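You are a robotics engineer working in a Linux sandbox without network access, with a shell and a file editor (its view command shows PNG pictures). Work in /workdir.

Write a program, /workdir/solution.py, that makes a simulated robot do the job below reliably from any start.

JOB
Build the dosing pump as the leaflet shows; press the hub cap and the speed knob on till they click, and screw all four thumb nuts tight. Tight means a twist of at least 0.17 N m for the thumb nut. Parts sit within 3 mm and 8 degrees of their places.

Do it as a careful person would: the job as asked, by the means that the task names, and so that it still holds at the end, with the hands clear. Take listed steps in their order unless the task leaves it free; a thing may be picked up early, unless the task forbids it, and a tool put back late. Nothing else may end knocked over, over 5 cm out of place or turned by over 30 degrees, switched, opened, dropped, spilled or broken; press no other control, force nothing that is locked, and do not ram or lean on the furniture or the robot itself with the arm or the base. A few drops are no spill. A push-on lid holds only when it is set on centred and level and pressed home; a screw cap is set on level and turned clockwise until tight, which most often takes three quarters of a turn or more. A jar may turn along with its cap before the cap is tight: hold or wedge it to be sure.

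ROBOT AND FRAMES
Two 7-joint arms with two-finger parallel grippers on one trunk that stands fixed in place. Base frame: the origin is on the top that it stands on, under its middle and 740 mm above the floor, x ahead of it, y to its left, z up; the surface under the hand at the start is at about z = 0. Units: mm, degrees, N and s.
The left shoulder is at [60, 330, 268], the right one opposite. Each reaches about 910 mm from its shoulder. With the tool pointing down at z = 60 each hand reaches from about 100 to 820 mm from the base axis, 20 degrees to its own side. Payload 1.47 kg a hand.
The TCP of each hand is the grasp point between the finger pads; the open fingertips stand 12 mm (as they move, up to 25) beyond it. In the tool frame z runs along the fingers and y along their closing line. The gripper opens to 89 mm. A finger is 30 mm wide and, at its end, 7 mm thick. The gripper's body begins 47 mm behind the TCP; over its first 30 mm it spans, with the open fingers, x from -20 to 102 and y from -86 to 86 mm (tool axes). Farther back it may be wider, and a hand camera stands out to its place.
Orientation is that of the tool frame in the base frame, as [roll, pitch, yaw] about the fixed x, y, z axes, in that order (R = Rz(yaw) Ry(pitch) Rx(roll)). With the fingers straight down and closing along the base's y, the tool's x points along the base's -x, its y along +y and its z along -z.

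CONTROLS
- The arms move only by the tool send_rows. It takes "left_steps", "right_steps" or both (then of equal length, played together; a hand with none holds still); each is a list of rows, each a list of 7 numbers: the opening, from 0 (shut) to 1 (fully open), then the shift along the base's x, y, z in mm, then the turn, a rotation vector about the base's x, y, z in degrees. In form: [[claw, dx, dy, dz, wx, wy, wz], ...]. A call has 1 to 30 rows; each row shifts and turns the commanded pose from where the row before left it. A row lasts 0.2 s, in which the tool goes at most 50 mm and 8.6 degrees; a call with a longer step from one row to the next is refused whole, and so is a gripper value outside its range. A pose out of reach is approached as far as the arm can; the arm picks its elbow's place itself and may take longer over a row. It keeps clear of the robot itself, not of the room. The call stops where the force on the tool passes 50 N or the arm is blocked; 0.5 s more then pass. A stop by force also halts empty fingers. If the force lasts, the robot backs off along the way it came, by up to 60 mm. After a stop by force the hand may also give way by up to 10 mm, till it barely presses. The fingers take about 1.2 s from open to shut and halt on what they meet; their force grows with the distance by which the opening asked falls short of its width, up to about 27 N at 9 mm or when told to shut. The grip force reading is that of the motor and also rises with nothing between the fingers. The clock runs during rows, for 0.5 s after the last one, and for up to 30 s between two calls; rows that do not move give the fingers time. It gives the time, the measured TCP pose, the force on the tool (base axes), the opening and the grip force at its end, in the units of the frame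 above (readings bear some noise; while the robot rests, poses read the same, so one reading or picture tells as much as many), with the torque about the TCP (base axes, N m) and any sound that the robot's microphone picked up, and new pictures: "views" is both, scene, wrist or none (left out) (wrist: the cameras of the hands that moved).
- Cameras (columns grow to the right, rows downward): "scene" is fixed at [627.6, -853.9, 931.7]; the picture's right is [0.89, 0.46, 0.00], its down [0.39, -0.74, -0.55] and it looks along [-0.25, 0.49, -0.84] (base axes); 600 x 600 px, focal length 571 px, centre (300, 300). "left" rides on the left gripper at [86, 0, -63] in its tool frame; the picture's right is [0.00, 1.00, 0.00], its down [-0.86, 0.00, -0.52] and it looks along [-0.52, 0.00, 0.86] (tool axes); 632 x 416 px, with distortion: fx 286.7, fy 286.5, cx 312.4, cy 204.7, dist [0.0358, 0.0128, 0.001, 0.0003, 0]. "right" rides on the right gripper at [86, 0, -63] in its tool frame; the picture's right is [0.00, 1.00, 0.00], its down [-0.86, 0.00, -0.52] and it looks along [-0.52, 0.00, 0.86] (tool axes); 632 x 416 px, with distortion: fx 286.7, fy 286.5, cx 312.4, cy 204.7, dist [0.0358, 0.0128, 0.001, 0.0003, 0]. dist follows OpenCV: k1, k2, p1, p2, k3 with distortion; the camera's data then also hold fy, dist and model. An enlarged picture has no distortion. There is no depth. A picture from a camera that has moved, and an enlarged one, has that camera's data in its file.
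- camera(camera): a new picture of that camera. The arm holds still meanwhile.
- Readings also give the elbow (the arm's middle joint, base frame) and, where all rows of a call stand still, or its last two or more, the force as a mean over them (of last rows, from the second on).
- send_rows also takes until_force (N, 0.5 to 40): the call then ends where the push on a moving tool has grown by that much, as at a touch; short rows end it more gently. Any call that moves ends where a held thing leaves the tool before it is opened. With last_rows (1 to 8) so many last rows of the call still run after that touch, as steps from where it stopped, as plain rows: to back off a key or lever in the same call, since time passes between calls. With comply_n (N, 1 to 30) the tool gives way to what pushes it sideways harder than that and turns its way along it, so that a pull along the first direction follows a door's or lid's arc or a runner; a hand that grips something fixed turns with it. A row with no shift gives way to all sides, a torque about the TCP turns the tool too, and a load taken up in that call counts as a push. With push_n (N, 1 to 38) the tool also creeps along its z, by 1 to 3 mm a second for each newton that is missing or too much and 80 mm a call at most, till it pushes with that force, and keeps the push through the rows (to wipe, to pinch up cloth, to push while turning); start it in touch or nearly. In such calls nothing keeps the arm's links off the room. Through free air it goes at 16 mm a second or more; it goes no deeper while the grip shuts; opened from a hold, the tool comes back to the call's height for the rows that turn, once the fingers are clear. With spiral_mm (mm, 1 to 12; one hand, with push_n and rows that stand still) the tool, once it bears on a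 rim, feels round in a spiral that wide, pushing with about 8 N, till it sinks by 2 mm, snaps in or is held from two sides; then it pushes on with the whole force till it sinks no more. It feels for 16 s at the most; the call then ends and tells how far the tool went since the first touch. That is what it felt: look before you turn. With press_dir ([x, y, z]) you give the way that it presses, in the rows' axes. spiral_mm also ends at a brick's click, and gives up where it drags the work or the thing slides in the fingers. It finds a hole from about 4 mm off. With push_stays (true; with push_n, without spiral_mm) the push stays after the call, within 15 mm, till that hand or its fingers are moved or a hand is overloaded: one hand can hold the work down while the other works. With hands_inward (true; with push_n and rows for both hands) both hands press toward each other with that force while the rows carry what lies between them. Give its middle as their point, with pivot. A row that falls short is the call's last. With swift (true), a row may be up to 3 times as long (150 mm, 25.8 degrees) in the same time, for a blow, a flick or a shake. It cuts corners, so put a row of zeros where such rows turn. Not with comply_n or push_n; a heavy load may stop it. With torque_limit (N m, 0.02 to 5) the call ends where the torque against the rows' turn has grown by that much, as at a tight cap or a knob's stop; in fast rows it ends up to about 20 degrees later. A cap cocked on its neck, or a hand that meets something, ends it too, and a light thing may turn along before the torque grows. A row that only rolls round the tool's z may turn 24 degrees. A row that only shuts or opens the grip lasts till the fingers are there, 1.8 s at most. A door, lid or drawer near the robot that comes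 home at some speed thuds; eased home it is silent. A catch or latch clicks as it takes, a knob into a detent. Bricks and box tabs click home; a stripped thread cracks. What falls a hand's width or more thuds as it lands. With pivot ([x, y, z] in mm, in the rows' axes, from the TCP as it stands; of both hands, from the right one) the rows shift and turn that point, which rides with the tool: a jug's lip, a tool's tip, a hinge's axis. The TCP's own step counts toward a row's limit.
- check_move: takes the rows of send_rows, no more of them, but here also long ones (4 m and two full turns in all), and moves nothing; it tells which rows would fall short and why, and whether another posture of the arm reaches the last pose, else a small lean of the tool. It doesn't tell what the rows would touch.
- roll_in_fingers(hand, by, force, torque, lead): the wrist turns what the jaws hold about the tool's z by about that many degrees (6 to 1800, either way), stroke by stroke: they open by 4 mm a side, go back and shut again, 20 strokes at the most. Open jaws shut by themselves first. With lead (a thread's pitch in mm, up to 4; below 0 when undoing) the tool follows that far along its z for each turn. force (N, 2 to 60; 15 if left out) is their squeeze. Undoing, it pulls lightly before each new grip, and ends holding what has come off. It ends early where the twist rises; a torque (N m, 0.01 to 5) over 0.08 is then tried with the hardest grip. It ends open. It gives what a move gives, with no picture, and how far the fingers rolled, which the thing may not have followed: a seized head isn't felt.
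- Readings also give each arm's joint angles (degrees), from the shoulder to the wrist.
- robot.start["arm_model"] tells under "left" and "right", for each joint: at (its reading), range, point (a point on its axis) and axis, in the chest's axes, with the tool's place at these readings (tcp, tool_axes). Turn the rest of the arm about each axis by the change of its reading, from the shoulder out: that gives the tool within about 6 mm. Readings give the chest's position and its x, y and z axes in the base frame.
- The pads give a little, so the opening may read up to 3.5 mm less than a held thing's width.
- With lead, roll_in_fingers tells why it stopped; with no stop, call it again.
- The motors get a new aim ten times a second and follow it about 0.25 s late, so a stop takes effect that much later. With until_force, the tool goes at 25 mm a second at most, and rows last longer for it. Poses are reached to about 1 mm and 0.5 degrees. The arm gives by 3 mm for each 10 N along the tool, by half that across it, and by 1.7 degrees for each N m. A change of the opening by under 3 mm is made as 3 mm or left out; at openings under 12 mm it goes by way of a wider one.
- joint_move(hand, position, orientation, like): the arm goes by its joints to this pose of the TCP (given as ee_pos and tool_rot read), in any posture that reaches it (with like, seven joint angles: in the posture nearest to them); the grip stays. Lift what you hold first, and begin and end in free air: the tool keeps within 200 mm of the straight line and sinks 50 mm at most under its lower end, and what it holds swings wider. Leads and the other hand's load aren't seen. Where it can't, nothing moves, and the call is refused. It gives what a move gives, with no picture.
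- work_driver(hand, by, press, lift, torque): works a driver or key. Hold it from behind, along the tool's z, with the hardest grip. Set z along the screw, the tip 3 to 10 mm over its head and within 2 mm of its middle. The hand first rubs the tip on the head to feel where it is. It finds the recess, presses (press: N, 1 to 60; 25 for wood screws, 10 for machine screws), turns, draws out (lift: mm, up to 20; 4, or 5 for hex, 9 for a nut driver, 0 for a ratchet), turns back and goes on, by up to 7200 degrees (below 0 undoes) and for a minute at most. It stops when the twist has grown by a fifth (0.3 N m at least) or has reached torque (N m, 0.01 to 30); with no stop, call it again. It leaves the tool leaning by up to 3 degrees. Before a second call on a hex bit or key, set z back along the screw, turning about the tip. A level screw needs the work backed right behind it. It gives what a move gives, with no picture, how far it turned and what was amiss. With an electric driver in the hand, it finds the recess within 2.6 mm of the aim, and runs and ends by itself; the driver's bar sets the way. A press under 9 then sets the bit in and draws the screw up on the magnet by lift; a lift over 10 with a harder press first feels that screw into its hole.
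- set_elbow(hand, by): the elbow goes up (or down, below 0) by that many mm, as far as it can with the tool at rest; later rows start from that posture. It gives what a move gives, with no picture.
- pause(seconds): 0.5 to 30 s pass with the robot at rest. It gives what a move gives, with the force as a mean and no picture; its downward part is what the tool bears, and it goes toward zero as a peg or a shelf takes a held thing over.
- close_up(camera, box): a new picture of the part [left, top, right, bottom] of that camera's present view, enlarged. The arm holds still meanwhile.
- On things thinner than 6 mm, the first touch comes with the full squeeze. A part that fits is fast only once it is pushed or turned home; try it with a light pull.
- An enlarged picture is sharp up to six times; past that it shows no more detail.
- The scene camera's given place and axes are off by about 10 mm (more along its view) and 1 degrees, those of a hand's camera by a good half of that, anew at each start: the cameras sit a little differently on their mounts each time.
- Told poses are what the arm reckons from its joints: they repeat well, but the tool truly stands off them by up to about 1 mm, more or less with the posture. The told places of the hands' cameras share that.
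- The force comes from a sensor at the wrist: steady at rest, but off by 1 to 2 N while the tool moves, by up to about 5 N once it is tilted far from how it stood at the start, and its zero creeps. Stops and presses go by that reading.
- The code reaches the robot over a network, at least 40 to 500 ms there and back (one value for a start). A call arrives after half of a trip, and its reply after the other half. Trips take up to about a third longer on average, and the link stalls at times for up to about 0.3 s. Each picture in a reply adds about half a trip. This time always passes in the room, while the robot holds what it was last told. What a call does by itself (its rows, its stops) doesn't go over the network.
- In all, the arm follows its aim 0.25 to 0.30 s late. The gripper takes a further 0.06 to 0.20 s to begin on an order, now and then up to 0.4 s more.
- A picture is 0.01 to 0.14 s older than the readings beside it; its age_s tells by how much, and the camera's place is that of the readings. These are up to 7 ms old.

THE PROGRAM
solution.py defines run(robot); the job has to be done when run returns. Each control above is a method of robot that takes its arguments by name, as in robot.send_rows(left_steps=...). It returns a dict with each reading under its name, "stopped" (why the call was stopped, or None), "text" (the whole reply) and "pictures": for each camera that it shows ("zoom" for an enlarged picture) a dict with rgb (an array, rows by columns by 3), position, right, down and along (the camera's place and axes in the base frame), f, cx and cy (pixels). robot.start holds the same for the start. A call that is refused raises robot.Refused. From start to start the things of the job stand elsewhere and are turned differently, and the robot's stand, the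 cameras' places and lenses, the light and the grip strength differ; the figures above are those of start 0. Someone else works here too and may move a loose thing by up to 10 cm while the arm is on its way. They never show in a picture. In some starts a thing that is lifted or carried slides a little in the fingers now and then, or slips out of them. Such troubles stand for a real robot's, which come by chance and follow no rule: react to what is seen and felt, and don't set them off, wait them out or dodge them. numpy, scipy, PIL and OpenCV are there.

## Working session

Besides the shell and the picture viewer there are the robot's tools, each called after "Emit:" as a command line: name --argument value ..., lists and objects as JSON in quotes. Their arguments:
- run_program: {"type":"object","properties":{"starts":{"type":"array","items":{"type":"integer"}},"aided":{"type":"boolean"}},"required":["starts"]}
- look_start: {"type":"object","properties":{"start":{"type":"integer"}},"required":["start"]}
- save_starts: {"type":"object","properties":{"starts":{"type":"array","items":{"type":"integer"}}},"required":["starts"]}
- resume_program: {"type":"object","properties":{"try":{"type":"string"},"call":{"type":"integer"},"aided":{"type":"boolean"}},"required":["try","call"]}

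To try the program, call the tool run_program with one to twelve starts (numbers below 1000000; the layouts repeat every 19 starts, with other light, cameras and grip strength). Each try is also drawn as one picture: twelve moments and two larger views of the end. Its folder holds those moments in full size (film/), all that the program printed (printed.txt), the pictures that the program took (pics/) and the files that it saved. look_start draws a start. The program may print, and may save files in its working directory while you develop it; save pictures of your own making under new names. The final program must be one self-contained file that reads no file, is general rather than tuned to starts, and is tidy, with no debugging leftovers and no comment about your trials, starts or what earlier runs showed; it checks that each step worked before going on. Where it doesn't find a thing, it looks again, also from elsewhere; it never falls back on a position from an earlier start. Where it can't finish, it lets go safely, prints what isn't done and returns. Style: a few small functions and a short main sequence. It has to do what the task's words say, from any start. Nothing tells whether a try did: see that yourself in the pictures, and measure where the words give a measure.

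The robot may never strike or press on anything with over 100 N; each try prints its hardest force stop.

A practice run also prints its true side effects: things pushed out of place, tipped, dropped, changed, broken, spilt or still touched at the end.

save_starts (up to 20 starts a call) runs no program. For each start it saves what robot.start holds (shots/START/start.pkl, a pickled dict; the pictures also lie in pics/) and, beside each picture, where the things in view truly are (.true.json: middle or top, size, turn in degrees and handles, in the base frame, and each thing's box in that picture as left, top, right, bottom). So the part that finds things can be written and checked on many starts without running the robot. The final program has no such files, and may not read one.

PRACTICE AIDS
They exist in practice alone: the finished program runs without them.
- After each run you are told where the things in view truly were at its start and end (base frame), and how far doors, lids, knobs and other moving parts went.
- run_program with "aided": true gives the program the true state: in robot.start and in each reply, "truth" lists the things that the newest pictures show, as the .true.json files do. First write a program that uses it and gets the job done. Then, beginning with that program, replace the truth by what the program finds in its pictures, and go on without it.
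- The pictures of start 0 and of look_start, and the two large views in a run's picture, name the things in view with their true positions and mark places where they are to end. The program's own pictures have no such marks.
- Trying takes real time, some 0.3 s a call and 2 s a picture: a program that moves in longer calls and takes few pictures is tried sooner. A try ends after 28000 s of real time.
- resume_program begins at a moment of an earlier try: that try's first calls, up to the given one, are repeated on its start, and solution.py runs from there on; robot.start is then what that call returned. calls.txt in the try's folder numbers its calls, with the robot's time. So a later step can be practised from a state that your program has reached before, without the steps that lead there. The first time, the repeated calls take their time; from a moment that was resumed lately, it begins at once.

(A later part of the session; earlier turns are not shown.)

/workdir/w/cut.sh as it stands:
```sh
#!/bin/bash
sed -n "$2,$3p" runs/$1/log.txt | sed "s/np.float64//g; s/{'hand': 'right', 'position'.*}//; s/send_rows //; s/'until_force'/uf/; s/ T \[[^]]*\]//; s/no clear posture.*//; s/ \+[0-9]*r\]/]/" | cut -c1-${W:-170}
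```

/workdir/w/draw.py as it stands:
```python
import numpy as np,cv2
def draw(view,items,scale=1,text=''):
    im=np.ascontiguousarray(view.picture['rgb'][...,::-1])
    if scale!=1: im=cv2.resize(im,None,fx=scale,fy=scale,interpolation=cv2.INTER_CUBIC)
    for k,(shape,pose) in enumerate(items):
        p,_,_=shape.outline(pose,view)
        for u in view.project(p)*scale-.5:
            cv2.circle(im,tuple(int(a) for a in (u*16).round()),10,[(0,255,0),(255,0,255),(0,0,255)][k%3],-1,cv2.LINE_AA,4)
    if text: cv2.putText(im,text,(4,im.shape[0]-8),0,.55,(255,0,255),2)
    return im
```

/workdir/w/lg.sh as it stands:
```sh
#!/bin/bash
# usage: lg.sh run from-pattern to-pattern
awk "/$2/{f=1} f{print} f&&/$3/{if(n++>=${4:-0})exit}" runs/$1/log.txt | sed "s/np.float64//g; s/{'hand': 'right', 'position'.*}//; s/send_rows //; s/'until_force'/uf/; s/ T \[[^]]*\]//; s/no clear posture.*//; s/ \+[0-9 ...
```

```bash
cd /workdir && for s in 266 264 268 269 270 271 272 274 275 282 284; do echo "== $s layout $((s%19))"; grep "roll_in" runs/058_start$s/log.txt | sed "s/np.float64//; s/{'hand.*'lead': 1}//; s/F \[[^]]*\] T \[[^]]*\]//; s/roll_in_fingers n=0//; s/stopped: the//" | cut -c1-170; done
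```

```text
== 266 layout 0
[ 493   842s 1396r]     [ 347.1 -318.7  156.8] w 36.5  J [-51. -49.  51. 156.  39.  66. 176.] fingers rolled: 1090.0 | strokes: 7
[ 494   902s 1510r]     [ 346.4 -318.7  154.7] w 35.5  J [-51. -49.  50. 156.  40.  66. 175.] fingers rolled: 900.0 | strokes: 6
[ 495   934s 1572r]     [ 346.9 -318.7  154.3] w 35.5  J [-14. -32.  16. 158.  11.  54.  32.] fingers rolled: 183.0 | strokes: 4 |  twist at the wrist rose to the torque 
[ 584  1050s 1769r]     [ 237.3 -293.2  156.8] w 35.5  J [-21. -73.  31. 172.  30.  80. 109.] fingers rolled: 1010.0 | strokes: 7
[ 585  1120s 1929r]     [ 236.7 -292.   154. ] w 35.5  J [-21. -74.  32. 172.  31.  81. 119.] fingers rolled: 1090.0 | strokes: 7
[ 586  1142s 1967r]     [ 236.6 -291.9  153.4] w 35.5  J [  0. -66.  12. 174.  12.  72.  44.] fingers rolled: 63.0 | strokes: 3 |  twist at the wrist rose to the torque a
[ 675  1257s 2172r]     [ 305.3 -250.6  158.9] w 38.0  J [-25. -52.  41. 161.  35.  67. 169.] fingers rolled: 1080.0 | strokes: 7
[ 676  1319s 2297r]     [ 305.  -250.6  155.5] w 37.5  J [-25. -52.  42. 161.  35.  66. 169.] fingers rolled: 900.0 | strokes: 6
[ 677  1353s 2353r]     [ 305.  -250.3  154.6] w 37.5  J [  7. -40.  10. 163.   9.  57.  34.] fingers rolled: 183.0 | strokes: 4 |  twist at the wrist rose to the torque 
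[ 788  1504s 2585r]     [ 278.5 -360.4  157.8] w 37.5  J [-44. -60.  36. 166.  32.  72. 164.] fingers rolled: 1100.0 | strokes: 7
[ 789  1563s 2687r]     [ 278.  -360.3  155.6] w 35.5  J [-44. -59.  35. 166.  32.  72. 165.] fingers rolled: 900.0 | strokes: 6
[ 790  1595s 2796r]     [ 278.7 -360.4  154.7] w 35.5  J [-10. -50.   2. 168.   2.  62.  35.] fingers rolled: 184.0 | strokes: 4 |  twist at the wrist rose to the torque 
== 264 layout 17
[ 617  1093s 1685r]     [ 377.3 -285.4  157.7] w 36.4  J [-46. -38.  51. 150.  34.  61. 175.] fingers rolled: 1110.0 | strokes: 7
[ 618  1154s 1799r]     [ 376.9 -284.7  155.6] w 35.6  J [-47. -38.  52. 150.  35.  61. 175.] fingers rolled: 900.0 | strokes: 6
[ 619  1179s 1846r]     [ 376.6 -284.9  155.3] w 35.6  J [-33. -30.  40. 152.  24.  56. 129.] fingers rolled: 147.0 | strokes: 3 |  twist at the wrist rose to the torque 
[ 654  1288s 2020r]     [ 263.2 -287.2  159.6] w 35.2  J [-25. -64.  35. 168.  32.  75. 133.] fingers rolled: 1020.0 | strokes: 7
[ 655  1348s 2135r]     [ 263.6 -286.8  158.8] w 35.2  J [-26. -65.  35. 168.  33.  76. 142.] fingers rolled: 910.0 | strokes: 6
[ 656  1383s 2196r]     [ 263.8 -286.7  158.2] w 35.2  J [  8. -54.   3. 169.   3.  66.  15.] fingers rolled: 256.0 | strokes: 4 |  twist at the wrist rose to the torque 
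[ 691  1490s 2362r]     [ 318.7 -228.8  159. ] w 35.2  J [-23. -45.  42. 157.  32.  64. 170.] fingers rolled: 1090.0 | strokes: 7
[ 692  1550s 2462r]     [ 319.3 -228.9  156.6] w 35.2  J [-23. -44.  42. 157.  32.  64. 169.] fingers rolled: 900.0 | strokes: 6
[ 693  1582s 2527r]     [ 319.1 -229.2  156.2] w 35.6  J [ 10. -34.  11. 159.   8.  56.  28.] fingers rolled: 182.0 | strokes: 4 |  twist at the wrist rose to the torque 
[ 728  1693s 2673r]     [ 320.8 -341.3  158. ] w 37.2  J [-63. -66.  54. 158.  49.  80. 175.] fingers rolled: 1120.0 | strokes: 7
[ 729  1756s 2817r]     [ 320.5 -341.6  156. ] w 36.4  J [-63. -66.  54. 158.  49.  79. 175.] fingers rolled: 900.0 | strokes: 6
[ 730  1782s 2915r]     [ 320.5 -342.   156.3] w 35.6  J [-44. -49.  40. 160.  32.  65. 117.] fingers rolled: 147.0 | strokes: 3 |  twist at the wrist rose to the torque 
== 268 layout 2
[ 620  1099s 1711r]     [ 302.2 -431.4  157.1] w 35.1  J [-76. -59.  50. 159.  44.  73. 175.] fingers rolled: 1060.0 | strokes: 7
[ 621  1169s 1835r]     [ 302.1 -431.5  154.2] w 35.1  J [-76. -59.  50. 160.  44.  72. 176.] fingers rolled: 1080.0 | strokes: 7
[ 622  1190s 1883r]     [ 301.9 -431.5  154.2] w 35.1  J [-45. -41.  22. 163.  17.  57.  57.] fingers rolled: 21.0 | strokes: 2 |  twist at the wrist rose to the torque a
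[ 657  1300s 2066r]     [ 299.3 -318.3  157.8] w 37.2  J [-31. -52.  33. 164.  28.  66. 129.] fingers rolled: 1110.0 | strokes: 7
[ 658  1361s 2171r]     [ 299.5 -318.1  154.3] w 35.1  J [-36. -55.  38. 164.  33.  68. 165.] fingers rolled: 940.0 | strokes: 6
[ 659  1385s 2216r]     [ 299.5 -317.7  153.9] w 35.1  J [-19. -47.  22. 165.  18.  61.  97.] fingers rolled: 147.0 | strokes: 3 |  twist at the wrist rose to the torque 
[ 694  1494s 2381r]     [ 358.1 -373.3  158.7] w 37.7  J [-70. -52.  56. 152.  44.  70. 175.] fingers rolled: 1090.0 | strokes: 7
[ 695  1556s 2497r]     [ 357.3 -373.7  155. ] w 37.7  J [-70. -52.  56. 153.  45.  70. 176.] fingers rolled: 900.0 | strokes: 6
[ 696  1588s 2559r]     [ 357.7 -374.   154. ] w 35.6  J [-27. -30.  18. 156.  12.  53.  28.] fingers rolled: 174.0 | strokes: 4 |  twist at the wrist rose to the torque 
[ 731  1693s 2700r]     [ 244.7 -375.7  157.1] w 35.1  J [-44. -69.  30. 171.  28.  77. 132.] fingers rolled: 1040.0 | strokes: 7
[ 732  1753s 2856r]     [ 244.7 -376.1  154. ] w 35.1  J [-43. -67.  29. 171.  27.  75. 132.] fingers rolled: 900.0 | strokes: 6
[ 733  1787s 2975r]     [ 244.5 -376.1  153.6] w 35.6  J [ -5. -61.  -9. 172.  -8.  69.  -5.] fingers rolled: 231.0 | strokes: 4 |  twist at the wrist rose to the torque 
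== 269 layout 3
[ 517   974s 1549r]     [ 364.9 -348.6  158. ] w 35.6  J [-66. -50.  57. 152.  44.  69. 175.] fingers rolled: 1100.0 | strokes: 7
[ 518  1034s 1667r]     [ 365.1 -348.7  155.4] w 35.6  J [-52. -38.  46. 154.  32.  60. 175.] fingers rolled: 890.0 | strokes: 6
[ 519  1068s 1737r]     [ 364.7 -348.2  154.5] w 35.6  J [-17. -28.  13. 155.   9.  52.  37.] fingers rolled: 183.0 | strokes: 4 |  twist at the wrist rose to the torque 
[ 608  1193s 1975r]     [ 340.8 -237.8  157.4] w 37.6  J [-26. -40.  43. 155.  31.  60. 168.] fingers rolled: 1090.0 | strokes: 7
[ 609  1254s 2100r]     [ 341.1 -237.8  154.1] w 35.6  J [-25. -40.  42. 156.  30.  58. 170.] fingers rolled: 900.0 | strokes: 6
[ 610  1287s 2171r]     [ 340.9 -237.8  153.3] w 35.6  J [  6. -31.  12. 158.   8.  52.  33.] fingers rolled: 183.0 | strokes: 4 |  twist at the wrist rose to the torque 
[ 774  1461s 2455r]     [ 407.1 -281.1  156.3] w 35.6  J [-55. -34.  60. 145.  35.  60. 175.] fingers rolled: 1080.0 | strokes: 7
[ 775  1522s 2588r]     [ 408.  -281.3  153.1] w 35.6  J [-56. -34.  60. 145.  36.  59. 175.] fingers rolled: 900.0 | strokes: 6
[ 776  1556s 2650r]     [ 408.3 -281.3  152.7] w 35.6  J [-15. -18.  22. 146.   9.  51.   2.] fingers rolled: 221.0 | strokes: 4 |  twist at the wrist rose to the torque 
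[ 895  1726s 3016r]     [ 297.7 -305.   157.6] w 35.6  J [-26. -52.  32. 165.  27.  65. 109.] fingers rolled: 1040.0 | strokes: 7
[ 896  1787s 3160r]     [ 297.8 -305.2  155. ] w 35.6  J [-34. -56.  39. 164.  34.  69. 163.] fingers rolled: 960.0 | strokes: 6
[ 897  1820s 3225r]     [ 297.3 -304.9  153.6] w 35.6  J [  3. -45.   3. 166.   3.  59.  20.] fingers rolled: 183.0 | strokes: 4 |  twist at the wrist rose to the torque 
== 270 layout 4
[ 560   995s 1611r]     [ 246.5 -301.2  156.7] w 36.3  J [-24. -72.  32. 171.  31.  78. 121.] fingers rolled: 1040.0 | strokes: 7
[ 561  1055s 1738r]     [ 246.7 -301.1  153.1] w 35.3  J [-24. -71.  32. 172.  31.  78. 122.] fingers rolled: 900.0 | strokes: 6
[ 562  1097s 1832r]     [ 247.  -301.   152.2] w 35.3  J [ 14. -62.  -5. 173.  -5.  69. -13.] fingers rolled: 247.0 | strokes: 5 |  twist at the wrist rose to the torque 
[ 597  1203s 1985r]     [ 227.2 -413.1  157. ] w 38.1  J [-54. -68.  26. 172.  25.  76. 136.] fingers rolled: 1040.0 | strokes: 7
[ 598  1265s 2104r]     [ 227.3 -413.1  153.5] w 38.1  J [-54. -69.  26. 172.  26.  76. 136.] fingers rolled: 900.0 | strokes: 6
[ 599  1302s 2176r]     [ 227.1 -413.2  152.8] w 37.2  J [-23. -64.  -4. 174.  -4.  70.  23.] fingers rolled: 274.0 | strokes: 4 |  twist at the wrist rose to the torque 
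[ 635  1354s 2232r]     [ 181.6 -347.1  161.2] w 23.2  J [-17. -91.   8. 178.   8.  92. -17.] fingers rolled: 0.0 | strokes: 0 |  wrist has no room to roll
[ 801  1755s 2966r]     [ 292.5 -366.9  156.2] w 55.2  J [  0. -47. -10. 166.  -8.  60.  20.] fingers rolled: 743.0 | strokes: 5
[ 802  1821s 3091r]     [ 293.2 -366.6  153.7] w 35.3  J [ -2. -46.  -7. 166.  -6.  60. -29.] fingers rolled: 677.0 | strokes: 5
[ 803  1872s 3202r]     [ 293.2 -366.8  149.8] w 35.3  J [-44. -54.  35. 166.  31.  66. 124.] fingers rolled: 754.0 | strokes: 6 |  twist at the wrist rose to the torque 
== 271 layout 5
[ 568  1101s 1578r]     [ 539.6 -247.4  156.4] w 35.5  J [ 15.   8.  -6. 120.   2.  53. 149.] fingers rolled: 1040.0 | strokes: 7
[ 569  1162s 1685r]     [ 539.9 -246.9  154.9] w 35.5  J [ 14.   8.  -5. 120.   1.  52. 150.] fingers rolled: 900.0 | strokes: 6
[ 570  1196s 1755r]     [ 539.6 -247.2  153.4] w 35.5  J [  5.   8.   5. 120.  -1.  51.  -5.] fingers rolled: 246.0 | strokes: 4 |  twist at the wrist rose to the torque 
[ 605  1310s 1925r]     [ 429.3 -222.8  157.5] w 37.1  J [ -5. -11.  21. 140.   5.  51. 152.] fingers rolled: 1100.0 | strokes: 7
[ 606  1372s 2041r]     [ 429.1 -223.   155.1] w 36.3  J [ -6. -12.  22. 141.   6.  49. 152.] fingers rolled: 900.0 | strokes: 6
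[ 607  1405s 2102r]     [ 429.4 -222.8  154.4] w 35.5  J [ 10. -10.   6. 141.   2.  49. -12.] fingers rolled: 183.0 | strokes: 4 |  twist at the wrist rose to the torque 
[ 642  1520s 2270r]     [ 496.2 -179.6  157.9] w 37.8  J [ 13.   3.   6. 126.  -1.  51. 150.] fingers rolled: 1030.0 | strokes: 7
[ 643  1582s 2394r]     [ 496.  -179.7  154.3] w 37.8  J [ 14.   4.   5. 125.  -1.  51. 151.] fingers rolled: 900.0 | strokes: 6
[ 644  1619s 2454r]     [ 497.  -179.5  154.1] w 37.4  J [ 10.   4.   9. 125.  -2.  51.  33.] fingers rolled: 272.0 | strokes: 4 |  twist at the wrist rose to the torque 
[ 679  1729s 2614r]     [ 472.3 -290.3  157.1] w 35.5  J [ -4.  -5.  10. 135.   1.  50. 150.] fingers rolled: 1000.0 | strokes: 7
[ 680  1789s 2716r]     [ 471.8 -290.6  154. ] w 35.5  J [ -4.  -5.   9. 135.   1.  50. 151.] fingers rolled: 900.0 | strokes: 6
[ 681  1825s 2801r]     [ 472.2 -290.5  152.7] w 35.5  J [  1.  -4.   4. 135.   1.  50.  38.] fingers rolled: 303.0 | strokes: 4 |  twist at the wrist rose to the torque 
== 272 layout 6
[ 620  1059s 1649r]     [ 367.7 -282.6  156.8] w 35.6  J [-44. -40.  50. 152.  35.  61. 175.] fingers rolled: 1110.0 | strokes: 7
[ 621  1119s 1753r]     [ 367.4 -282.4  153.1] w 35.2  J [-44. -41.  51. 153.  36.  60. 175.] fingers rolled: 900.0 | strokes: 6
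[ 622  1143s 1803r]     [ 367.5 -282.5  152.6] w 35.6  J [-32. -34.  40. 154.  26.  55. 134.] fingers rolled: 148.0 | strokes: 3 |  twist at the wrist rose to the torque 
[ 743  1318s 2067r]     [ 254.9 -282.4  156. ] w 35.2  J [-23. -69.  35. 170.  34.  77. 129.] fingers rolled: 1060.0 | strokes: 7
[ 744  1378s 2166r]     [ 253.5 -282.7  153.5] w 35.6  J [-21. -69.  35. 170.  33.  76. 130.] fingers rolled: 900.0 | strokes: 6
[ 745  1411s 2224r]     [ 254.5 -282.7  151.8] w 35.6  J [ 19. -60.  -5. 173.  -5.  66. -18.] fingers rolled: 231.0 | strokes: 4 |  twist at the wrist rose to the torque 
[ 780  1521s 2392r]     [ 310.2 -226.   157.1] w 35.2  J [-22. -50.  44. 160.  36.  65. 173.] fingers rolled: 1050.0 | strokes: 7
[ 781  1591s 2523r]     [ 311.2 -225.8  153.1] w 35.2  J [-23. -49.  45. 159.  36.  64. 174.] fingers rolled: 1080.0 | strokes: 7
[ 782  1614s 2559r]     [ 310.8 -225.8  152.7] w 35.6  J [ 12. -37.  12. 162.   8.  54.  28.] fingers rolled: 54.0 | strokes: 2 |  twist at the wrist rose to the torque a
[ 817  1716s 2674r]     [ 311.  -339.6  159.3] w 35.6  J [-62. -71.  53. 160.  50.  83. 176.] fingers rolled: 780.0 | strokes: 5
[ 818  1775s 2818r]     [ 310.5 -339.   156.3] w 35.6  J [-61. -70.  53. 160.  50.  82. 175.] fingers rolled: 900.0 | strokes: 6
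[ 819  1821s 2974r]     [ 310.6 -339.   155.2] w 35.6  J [-41. -52.  39. 163.  33.  66. 118.] fingers rolled: 505.0 | strokes: 5 |  twist at the wrist rose to the torque 
== 274 layout 8
[ 674  1216s 1820r]     [ 325.8 -489.1  156.6] w 37.7  J [-90. -46.  55. 152.  41.  66. 175.] fingers rolled: 1140.0 | strokes: 7
[ 675  1277s 1948r]     [ 326.3 -489.7  153.5] w 35.7  J [-90. -46.  56. 152.  42.  65. 176.] fingers rolled: 900.0 | strokes: 6
[ 676  1302s 1993r]     [ 326.2 -489.3  153.1] w 35.4  J [-64. -31.  32. 155.  21.  54. 100.] fingers rolled: 123.0 | strokes: 3 |  twist at the wrist rose to the torque 
[ 819  1459s 2261r]     [ 333.  -376.7  157.6] w 35.4  J [-70. -60.  54. 156.  47.  75. 176.] fingers rolled: 1170.0 | strokes: 7
[ 820  1520s 2356r]     [ 333.  -376.4  154.8] w 35.4  J [-58. -50.  47. 159.  38.  65. 176.] fingers rolled: 890.0 | strokes: 6
[ 821  1543s 2395r]     [ 333.2 -375.9  154. ] w 35.4  J [-42. -40.  32. 160.  24.  58. 119.] fingers rolled: 85.0 | strokes: 3 |  twist at the wrist rose to the torque a
[1039  1760s 2697r]     [ 385.8 -436.2  157.9] w 35.4  J [-75. -34.  54. 147.  33.  58. 175.] fingers rolled: 1090.0 | strokes: 7
[1040  1821s 2901r]     [ 385.6 -436.5  154.7] w 35.7  J [-76. -34.  55. 148.  34.  58. 175.] fingers rolled: 900.0 | strokes: 6
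[1041  1854s 2992r]     [ 385.9 -436.8  154.4] w 35.7  J [-41. -21.  22. 149.  11.  50.  37.] fingers rolled: 183.0 | strokes: 4 |  twist at the wrist rose to the torque 
[1151  2022s 3249r]     [ 272.5 -429.2  157.5] w 35.7  J [-84. -74.  51. 162.  50.  86. 175.] fingers rolled: 1070.0 | strokes: 7
[1152  2083s 3356r]     [ 272.3 -429.4  154.7] w 35.7  J [-84. -76.  52. 163.  51.  86. 175.] fingers rolled: 900.0 | strokes: 6
[1153  2117s 3415r]     [ 272.5 -429.3  153.4] w 35.7  J [-41. -48.  16. 167.  14.  60.  26.] fingers rolled: 221.0 | strokes: 4 |  twist at the wrist rose to the torque 
== 275 layout 9
[ 607  1107s 1718r]     [ 266.9 -362.1  156.6] w 35.3  J [-36. -62.  28. 170.  26.  70. 109.] fingers rolled: 1070.0 | strokes: 7
[ 608  1168s 1833r]     [ 267. -362.  153.] w 35.3  J [-43. -65.  35. 169.  32.  73. 154.] fingers rolled: 950.0 | strokes: 6
[ 609  1192s 1889r]     [ 267.4 -361.9  152.3] w 35.3  J [-30. -58.  23. 170.  21.  67. 108.] fingers rolled: 147.0 | strokes: 3 |  twist at the wrist rose to the torque 
[ 644  1301s 2055r]     [ 225.1 -467.1  156.2] w 35.3  J [-90. -74.  46. 166.  44.  83. 175.] fingers rolled: 1140.0 | strokes: 7
[ 645  1362s 2160r]     [ 225.5 -467.5  152.8] w 35.3  J [-91. -75.  48. 166.  46.  84. 176.] fingers rolled: 900.0 | strokes: 6
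[ 646  1387s 2208r]     [ 225.4 -467.4  152.3] w 35.3  J [-69. -59.  30. 169.  27.  69. 116.] fingers rolled: 148.0 | strokes: 3 |  twist at the wrist rose to the torque 
[ 686  1502s 2384r]     [ 193.5 -394.2  159.2] w 37.7  J [-35. -81.   9. 177.   9.  83.  36.] fingers rolled: 640.0 | strokes: 8
[ 687  1564s 2491r]     [ 193.  -395.1  156.1] w 37.2  J [-43. -82.  17. 177.  16.  84.  69.] fingers rolled: 940.0 | strokes: 6
[ 688  1620s 2585r]     [ 193.8 -393.7  155.5] w 35.5  J [ -1. -85. -23. 177. -23.  87. -59.] fingers rolled: 591.0 | strokes: 6 |  twist at the wrist rose to the torque 
[ 723  1729s 2737r]     [ 298.3 -435.8  155.7] w 37.2  J [-89. -72.  56. 158.  53.  85. 175.] fingers rolled: 1130.0 | strokes: 7
[ 724  1789s 2940r]     [ 299.7 -435.9  154. ] w 35.3  J [-78. -59.  51. 160.  44.  73. 176.] fingers rolled: 890.0 | strokes: 6
[ 725  1814s 3010r]     [ 299.3 -435.5  153.5] w 35.5  J [-58. -46.  34. 162.  27.  61. 118.] fingers rolled: 148.0 | strokes: 3 |  twist at the wrist rose to the torque 
== 282 layout 16
[ 620  1035s 1624r]     [ 285.5 -323.9  157.8] w 37.4  J [-29. -56.  31. 167.  26.  68. 109.] head pan, tilt: [-31.5, 58.6] | fingers rolled: 1030.0 | strokes: 7
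[ 621  1097s 1751r]     [ 285.7 -323.6  155.3] w 35.6  J [-38. -60.  39. 165.  34.  72. 164.] head pan, tilt: [-31.5, 58.6] | fingers rolled: 960.0 | strokes: 6
[ 622  1131s 1817r]     [ 286.  -323.7  155. ] w 35.6  J [  5. -49.  -3. 168.  -3.  61.   0.] head pan, tilt: [-31.5, 58.6] | fingers rolled: 220.0 | strokes: 4 |  twist 
[ 657  1236s 1988r]     [ 289.  -437.   157.8] w 35.6  J [-81. -64.  50. 160.  46.  77. 176.] head pan, tilt: [-31.5, 58.6] | fingers rolled: 1110.0 | strokes: 7
[ 658  1295s 2089r]     [ 289.1 -437.   155.8] w 35.6  J [-81. -64.  51. 161.  46.  77. 175.] head pan, tilt: [-31.5, 58.6] | fingers rolled: 900.0 | strokes: 6
[ 659  1320s 2137r]     [ 289.3 -437.   155.1] w 35.6  J [-66. -52.  40. 162.  34.  66. 130.] head pan, tilt: [-31.5, 58.6] | fingers rolled: 146.0 | strokes: 3 |  twist 
[ 694  1429s 2295r]     [ 230.5 -382.3  157.5] w 38.2  J [-42. -72.  24. 173.  24.  78. 106.] head pan, tilt: [-31.5, 58.6] | fingers rolled: 1060.0 | strokes: 7
[ 695  1491s 2393r]     [ 230.5 -382.   154.5] w 37.4  J [-45. -74.  28. 174.  27.  79. 124.] head pan, tilt: [-31.5, 58.6] | fingers rolled: 920.0 | strokes: 6
[ 696  1526s 2452r]     [ 230.8 -382.2  153.5] w 37.4  J [ -7. -68. -10. 175. -11.  73. -10.] head pan, tilt: [-31.5, 58.6] | fingers rolled: 220.0 | strokes: 4 |  twist 
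[ 731  1632s 2599r]     [ 343.6 -378.6  155.9] w 37.4  J [-60. -46.  48. 156.  37.  64. 175.] head pan, tilt: [-31.5, 58.6] | fingers rolled: 1130.0 | strokes: 7
[ 732  1691s 2698r]     [ 343.4 -378.6  152.7] w 35.6  J [-60. -47.  49. 156.  38.  64. 176.] head pan, tilt: [-31.5, 58.6] | fingers rolled: 900.0 | strokes: 6
[ 733  1716s 2762r]     [ 344.4 -378.6  152.6] w 35.6  J [-47. -39.  37. 158.  27.  57. 131.] head pan, tilt: [-31.5, 58.6] | fingers rolled: 147.0 | strokes: 3 |  twist 
== 284 layout 18
[ 714  1303s 1801r]     [ 336.4 -248.2  156.5] w 38.1  J [-25. -41.  40. 157.  30.  60. 172.] fingers rolled: 1140.0 | strokes: 7
[ 715  1365s 1918r]     [ 336.7 -247.9  153.7] w 38.1  J [-26. -41.  42. 157.  30.  60. 172.] fingers rolled: 900.0 | strokes: 6
[ 716  1392s 1972r]     [ 336.5 -247.7  152.8] w 37.1  J [-14. -36.  31. 158.  21.  56. 122.] fingers rolled: 147.0 | strokes: 3 |  twist at the wrist rose to the torque 
[ 751  1508s 2127r]     [ 279.2 -345.7  156.8] w 36.5  J [-39. -60.  34. 167.  31.  71. 159.] fingers rolled: 1120.0 | strokes: 7
[ 752  1568s 2237r]     [ 279.  -346.1  153.2] w 35.2  J [-40. -59.  34. 167.  32.  71. 159.] fingers rolled: 900.0 | strokes: 6
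[ 753  1593s 2293r]     [ 279.8 -345.7  152.2] w 35.5  J [-28. -54.  24. 168.  22.  65. 115.] fingers rolled: 147.0 | strokes: 3 |  twist at the wrist rose to the torque 
[ 788  1704s 2454r]     [ 258.7 -268.5  156.8] w 35.2  J [-20. -65.  36. 168.  33.  75. 129.] fingers rolled: 1070.0 | strokes: 7
[ 789  1765s 2558r]     [ 258.9 -268.8  153.5] w 35.2  J [-21. -64.  36. 168.  33.  75. 138.] fingers rolled: 910.0 | strokes: 6
[ 790  1798s 2614r]     [ 259.5 -268.4  152.5] w 35.2  J [ 12. -54.   5. 170.   5.  64.  17.] fingers rolled: 203.0 | strokes: 4 |  twist at the wrist rose to the torque 
[ 825  1909s 2818r]     [ 356.7 -325.4  158.2] w 37.6  J [-58. -51.  55. 153.  43.  69. 175.] fingers rolled: 1080.0 | strokes: 7
[ 826  1971s 2997r]     [ 356.7 -325.9  155. ] w 37.6  J [-58. -50.  55. 154.  44.  69. 175.] fingers rolled: 900.0 | strokes: 6
[ 827  2005s 3076r]     [ 356.8 -326.   154. ] w 36.8  J [-22. -31.  22. 156.  16.  54.  38.] fingers rolled: 183.0 | strokes: 4 |  twist at the wrist rose to the torque 
```

```bash
cd /workdir && W=220 w/lg.sh 058_start267 "STEP 16" "STEP 17" | tail -42; cat w/dev.py
```

```text
[ 699  1478s] === STEP 16 thumb nut
[ 702  1480s] direct thumb nut (478.1,-564.9,0.0 y-0.2 l0.0) ('pick', '(474.5,-568.4,30.0 roll255 tilt-0.0 wr478)', 'turn', 105)
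[ 705  1486s]   travel -> (473.8,-568.7,90.1 roll254 tilt-0.2 wr478) [-30.  13.   1. 126.  -0.  42. -74.]
[ 706  1486s]   fit#212 NUT (478.0,-564.8,0.0 y-135.0 l0.0) d=[-0.07  0.09  0.  ] t=[0.   0.   0.16] share=0.87 spread=0.86 len=193
[ 708  1490s]   n=12 {uf: 6} [ 474.5 -568.1   29.9] w 31.2 F [0.5 0.9 0.1] 
[ 708  1490s]   feel left 0.3 off goal [ 0.04  0.26 -0.09] [-0.07  0.21  0.03]
[ 710  1494s] taken w 23.1 hold [ 4.86  0.   29.7 ] nominal [ 5.    0.   29.99]
[ 712  1498s]   travel -> (276.2,-374.7,212.9 roll197 tilt-0.2 wr222) [-25. -55.  11. 160.   9.  74. -26.]
[ 713  1498s]   fit#213 LANDMARKS (327.5,-341.7,0.2 y80.7 l0.0) d=[ 0.21 -0.01  0.27] t=[0.   0.   0.17] share=0.76 spread=0.74 len=162
[ 714  1498s]   fit#214 guide16 (327.6,-341.7,0.2 y80.7 l0.0) d=[ 0.04  0.01 -0.  ] t=[0. 0. 0.] share=0.76 spread=0.66 len=44
[ 715  1498s]   fit#215 NUT (280.8,-374.0,183.2 y-174.6 l0.1) d=[-0.13  0.24 -0.  ] t=[-0.01 -0.32  0.02] share=0.87 spread=0.83 len=123
[ 715  1498s] hold [ 4.79 -0.25 29.7 ] axis [ -0.31  -0.04 -57.3 ] w 23.1
[ 715  1498s] aim (277.0,-375.4,152.9 roll197 tilt-0.3 wr223)
[ 717  1504s]   n=9 {uf: 6} [ 276.8 -375.1  164.1] w 23.1 F [ 1.   0.7 -0.3] 
[ 717  1504s]   feel left 0.5 off goal [-0.25  0.34 11.19] [-0.02 -0.09 -0.21]
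[ 718  1505s]   n=4 {uf: 6} [ 276.9 -375.7  158.6] w 23.1 F [0.7 0.4 0.2] stopped in row 4 TOUCH
[ 718  1505s]   feel left 2.4 off goal [-0.15 -0.26  5.69] [-0.01 -0.07 -0.16]
[ 721  1508s]   fit#216 NUT (281.5,-374.8,129.6 y80.7 l0.2) d=[-0.05 -0.12  0.09] t=[0.05 0.19 0.  ] share=0.80 spread=0.79 len=208
[ 725  1513s]   travel -> (281.1,-375.2,190.1 roll147 tilt-0.2 wr227) [-38. -56.  23. 162.  20.  72.  14.]
[ 726  1513s]   fit#217 LANDMARKS (327.4,-341.7,0.1 y80.5 l0.0) d=[-0.01  0.05 -0.05] t=[ 0.    0.   -0.21] share=0.64 spread=0.59 len=53
[ 727  1513s]   fit#218 NUT (281.5,-375.0,129.5 y80.5 l0.2) d=[ 0.18 -0.44  0.01] t=[-0.   -0.    0.02] share=0.70 spread=0.68 len=188
[ 728  1516s]   n=6 {uf: 6} [ 281.3 -374.2  160. ] w 29.1 F [0.8 0.9 0.1] 
[ 728  1516s]   feel left 0.7 off goal [4.25 1.24 7.09] [-0.07  0.21  0.3 ]
[ 729  1582s]   roll_in_fingers n=0 {'hand': 'right', 'by': 1800, 'force': 20, 'torque': 0.24, 'lead': 1} [ 282. -375.  157.] w 35.1 F [0.7 0.4 0. ] J [-42. -55.  30. 166.  26.  68. 141.] fingers rolled: 1030.0 | strokes
[ 730  1644s]   roll_in_fingers n=0 {'hand': 'right', 'by': 1800, 'force': 20, 'torque': 0.24, 'lead': 1} [ 281.  -374.6  153.5] w 35.1 F [0.8 0.4 0.1] J [-75. -83.  54. 163.  53.  94. 175.] fingers rolled: 961.0 | strok
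[ 731  1646s]   roll_in_fingers n=0 {'hand': 'right', 'by': (1388.5509263319323), 'force': 20, 'torque': 0.24, 'lead': 1} [ 281.  -374.6  153.5] w 23.1 F [0.8 0.3 0.1] J [-75. -83.  54. 163.  53.  94. 175.] fingers rolle
[ 734  1650s]   fit#219 NUT (280.3,-374.3,123.5 y80.5 l0.3) d=[-0.99  0.38  0.36] t=[-0.24 -0.39 -0.01] share=0.62 spread=0.61 len=208
[ 736  1655s]   n=30 {} [ 354.7 -389.   339.5] w 31.2 F [ 0.6  0.6 -0.1] OOR: row 10 (row 10: the arm would meet the robot's body; short by 5.0 mm and 3.0 degrees)
[ 737  1656s]   n=2 {} [ 354.6 -388.9  339.5] w 31.2 F [ 0.6  0.7 -0.2] OOR: row 1 (row 1: the arm would meet the robot's body; short by 8.0 mm and 4.0 degrees)
[ 738  1660s]   joint_move n=0  [ 511.2 -420.4  339.8] w 31.2 F [0.9 0.3 0.2] J [-12.  -4.   1. 102.  -0.  81.   0.] 
Trying again, since the thumb nut is not tight yet.
[ 743  1666s]   joint_move n=0  [ 511.1 -420.   340.1] w 31.2 F [1.3 0.7 0. ] J [-12.  -4.   1. 103.  -0.  81.   0.] 
[ 747  1671s]   travel -> (279.8,-374.5,183.8 roll177 tilt0.1 wr224) [-12. -52.   0. 164.   0.  67.   3.]
[ 748  1671s]   fit#220 LANDMARKS (326.7,-341.6,0.2 y80.2 l0.0) d=[-0.61  0.06  0.1 ] t=[ 0.    0.   -0.33] share=0.73 spread=0.71 len=131
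[ 749  1671s]   fit#221 NUT (280.7,-374.6,123.6 y80.1 l0.3) d=[ 1.33 -0.67  0.05] t=[ 0.  0. -0.] share=0.84 spread=0.82 len=187
[ 750  1674s]   n=6 {uf: 6} [ 279.3 -373.5  153.7] w 31.2 F [ 1.   0.6 -0.4] 
[ 750  1674s]   feel left 0.9 off goal [2.25 1.94 0.79] [ 0.26 -0.17  0.  ]
[ 751  1691s]   roll_in_fingers n=0 {'hand': 'right', 'by': (1209.0336597698224), 'force': 20, 'torque': 0.24, 'lead': 1} [ 281.1 -374.5  153.4] w 35.6 F [ 1.   0.4 -0.3] J [-42. -55.  30. 167.  27.  67. 126.] fingers ro
[ 753  1693s]   fit#222 NUT (280.0,-374.7,124.1 y80.2 l0.1) d=[ 0.64 -0.89  0.86] t=[0.3 0.2 0. ] share=0.71 spread=0.68 len=207
[ 756  1703s]   joint_move n=0  [ 510.1 -424.   339.7] w 35.1 F [ 1.2  0.9 -0.2] J [-22.  -4.  10. 103.   1.  81.  -1.] 
[ 756  1703s] CHECKPOINT 17 call 756
[ 756  1703s] === STEP 17 thumb nut
"""Development wrapper: logs, annotated pictures, checkpoints."""
import sys,os,time,pickle,traceback,importlib
sys.path.insert(0,'/workdir/w')
import numpy as np,cv2
import pump as P
from draw import draw
np.set_printoptions(suppress=True,precision=2,linewidth=220)
NAMES={id(v):k for k,v in vars(P).items() if isinstance(v,(P.Shape,P.Kind))}
GLOB={k:v for k,v in vars(P).items() if isinstance(v,(P.Shape,P.Kind))}
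for i,st in enumerate(getattr(P,'STEPS',[])):
    GLOB[f'step{i}']=st; NAMES[id(st)]=f'step{i}'
    if id(st.guide) not in NAMES: GLOB[f'guide{i}']=st.guide; NAMES[id(st.guide)]=f'guide{i}'
for w in range(0,91): GLOB[f'fingers{w}']=None
class S: mute=False; limit=2500; shorts=0; maxshort=700; calls=0; t0=time.time(); robot=None; n=0; depth=0; truth=None; simt=0; fing={}
def log(*a): print(f'[{S.calls:4d} {S.simt:5.0f}s {time.time()-S.t0:4.0f}r]',*a,file=S.out,flush=True)
def ps(p):
    return f'({p[0,3]:.1f},{p[1,3]:.1f},{p[2,3]:.1f} y{P.heading(p[:,0]):.1f} l{P.lean(p):.1f})'
def ts(p):
    r,h,roll=P.wrist(p); tilt=np.degrees(np.arctan2(p[2,0],-p[2,2]))
    return f'({p[0,3]:.1f},{p[1,3]:.1f},{p[2,3]:.1f} roll{roll:.0f} tilt{tilt:.1f} wr{r:.0f})'
class Spy:
    def __init__(s,r): s._r=r; s.start=r.start; s.Refused=r.Refused
    def __getattr__(s,n):
        f=getattr(s._r,n)
        def g(**k):
            S.calls+=1
            if S.calls>S.limit or S.shorts>S.maxshort: raise KeyboardInterrupt('budget')
            try: r=f(**k)
            except Exception as e: log('REFUSED',n,e); raise
            S.simt=r.get('time',S.simt)
            pass
            if r.get('truth'): S.truth=r['truth']
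            S.joints=r.get('right_joint angles',getattr(S,'joints',0))
            opts={a:b for a,b in k.items() if not a.endswith('_steps')}
            if n=='check_move':
                if 'short' in r['text']: S.shorts+=1; log('  check:',r['text'][r['text'].find('(row'):][:170].replace('\n',' '))
            elif n not in('camera','close_up'):
                known=('time','left_','right_','chest')
                extra=' | '.join(l for l in r['text'].split('\n') if l.strip() and not l.strip().startswith(known) and 'joints allow' not in l).replace('right hand out of reach, approached as far as the arm can','OOR')
                rows=k.get('right_steps',[])
                if opts or r['stopped'] or extra not in getattr(S,'plain',()) or S.verbose:
                    extra=extra.replace('(right hand): the force on the tool changed by as much as was asked; the commanded pose now lies on the row\'s line, as far along as the tool got','TOUCH')
                    log(f'  {n} n={len(rows)}',opts,np.array(r['right_ee_pos']),'w',r['right_width'],'F',np.array(r['right_ft_force']),'T',np.array(r['right_wrist_torque']),*(['J',np.array(r['right_joint angles']).round()] if S.verbose or n!='send_rows' else []),extra[:700])
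                if not opts and not r['stopped'] and not hasattr(S,'plain'): S.plain=(extra,'')
            return r
        return g
def wrap(owner,name,after=None,before=None):
    f=getattr(owner,name,None)
    if f is None: return
    def g(*a,**k):
        if before: before(*a,**k)
        S.depth+=name in('refine','locate')
        try: r=f(*a,**k)
        finally: S.depth-=name in('refine','locate')
        if after: after(r,*a,**k)
        return r
    setattr(owner,name,g)
def save_fit(shape,start,fit,view):
    S.n+=1; nm=NAMES.get(id(shape),'?')
    d=P.apply(fit.pose,shape.middle)-P.apply(start,shape.middle)
    log(f'  fit#{S.n} {nm} {ps(fit.pose)} d={d} t={P.turn_between(start,fit.pose)} share={fit.share:.2f} spread={fit.spread:.2f} len={fit.length:.0f}')
    if S.pics:
        cv2.imwrite(f'fit{S.n:03d}.jpg',draw(view,[(shape,fit.pose)],1,f'{S.n} {nm} {fit.share:.2f}'))
def on_refine(fit,shape,pose,views,*a,**k):
    if S.depth==0 and len(views)<4 and not S.mute: save_fit(shape,pose,fit,views[-1])
    if S.mute and (S.last is None or fit.merit>S.last[2].merit): S.last=(shape,pose,fit,views[-1])
def on_locate(fit,shape,guesses,view,*a,**k):
    if S.depth==0: save_fit(shape,guesses[0],fit,view)
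class Pk(pickle.Pickler):
    def persistent_id(s,o):
        if isinstance(o,Spy): return 'robot'
        if id(o) in NAMES: return NAMES[id(o)]
        if id(o) in S.fing: return S.fing[id(o)]
class Un(pickle.Unpickler):
    def persistent_load(s,i): return S.robot if i=='robot' else P.fingers(int(i[7:])) if i.startswith('fingers') else GLOB[i]
def dump(o,f):
    P.View.__getstate__=lambda v:{**v.__dict__,'blurred':{}}
    Pk(open(f,'wb')).dump(o)
def load(f): return Un(open(f,'rb')).load()
def checkpoint(bench,name):
    views=bench.views
    if name!='stock': bench.views=[]
    dump((bench,S.calls,S.n),f'cp_{name}.pkl'); bench.views=views; log('CHECKPOINT',name,'call',S.calls)
def setup(robot,verbose=False,pics=True,keep=True):
    S.out=open('log.txt','w'); S.real=sys.stdout; sys.stdout=S.out; S.robot=Spy(robot); S.verbose=verbose; S.pics=pics; S.t0=time.time()
    wrap(P,'refine',on_refine); wrap(P,'locate',on_locate)
    wrap(P,'fingers',lambda r,w:S.fing.__setitem__(id(r),f'fingers{w}'))
    def on_look(v,*a,**k):
        if keep: dump((v,a[0].pose,a[0].width),f'view{S.calls:04d}.pkl')
    wrap(P.Hand,'look',on_look)
    wrap(P.Bench,'travel',lambda r,b,g:log('  travel ->',ts(b.hand.pose),np.round(S.joints)))
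    wrap(P,'examine',lambda r,b,k,s:log('examine',k.name,s,'->',r and (r.kind.name,r.middle,ps(r.pose))))
    wrap(P,'calibrate',lambda r,b:log('calibrated',b.hand.mount[:3,3],P.turn_between(np.eye(4),b.hand.mount),'motor',ps(b.pump[None].pose),'centre',P.apply(b.pump[None].pose,(30,0,69))))
    wrap(P,'find_large',lambda r,sh,*a,**k:log('large',NAMES[id(sh)],ps(r)))
    wrap(P,'direct_plan',lambda r,b,t,s:log('direct',t.kind.name,ps(t.pose),r and ('pick',ts(t.pose@P.at(yaw=r[1])@r[0].pose),'turn',r[2])))
    wrap(P,'righting_plan',lambda r,b,t:log('righting',t.kind.name,ps(t.pose),r and ('pick',ts(t.pose@r.pose),'w',round(r.width,1),'tipping',round(r.tipping),'cost',round(r.cost,1))))
    wrap(P,'take',lambda r,b,t,g:log('taken w',b.hand.width,'hold',b.hold[:3,3],'nominal',P.inv(g.pose)[:3,3]))
    wrap(P,'see_hold',lambda r,b:(setattr(S,'mute',False),S.last and save_fit(*S.last)),lambda b:(setattr(S,'mute',True),setattr(S,'last',None)))
    wrap(P,'see_hold',lambda r,b:log('hold',b.hold[:3,3],'axis',b.hold[:3,2]*57.3,'w',b.hand.width))
    wrap(P,'aim',lambda r,b,s,t:(log('aim',ts(r)),setattr(S,'goal',r)))
    wrap(P.Hand,'feel',lambda r,h,g,*a,**k:log('  feel left',round(r,1),'off goal',(h.pose-getattr(S,'goal',g))[:3,3] if P.norm((h.pose-getattr(S,'goal',g))[:2,3])<10 else (h.pose-g)[:3,3],P.turn_between(g,h.pose)))
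    wrap(P,'note',lambda r,b,k,p:log('noted',k.name,ps(r.pose)))
    wrap(P,'find_leaflet',lambda r,*a:log('leaflet',ps(r)))
    return S.robot
def guarded(f):
    try: f()
    except BaseException: traceback.print_exc(file=S.out); log('CRASH'); print('CRASH',traceback.format_exc()[-400:],file=S.real)
    log('END'); sys.stdout=S.real; print(''.join(l for l in open('log.txt') if l.startswith(('Trying','Stopped','The pump','Looking')) or 'leant' in l)[-1200:])
```

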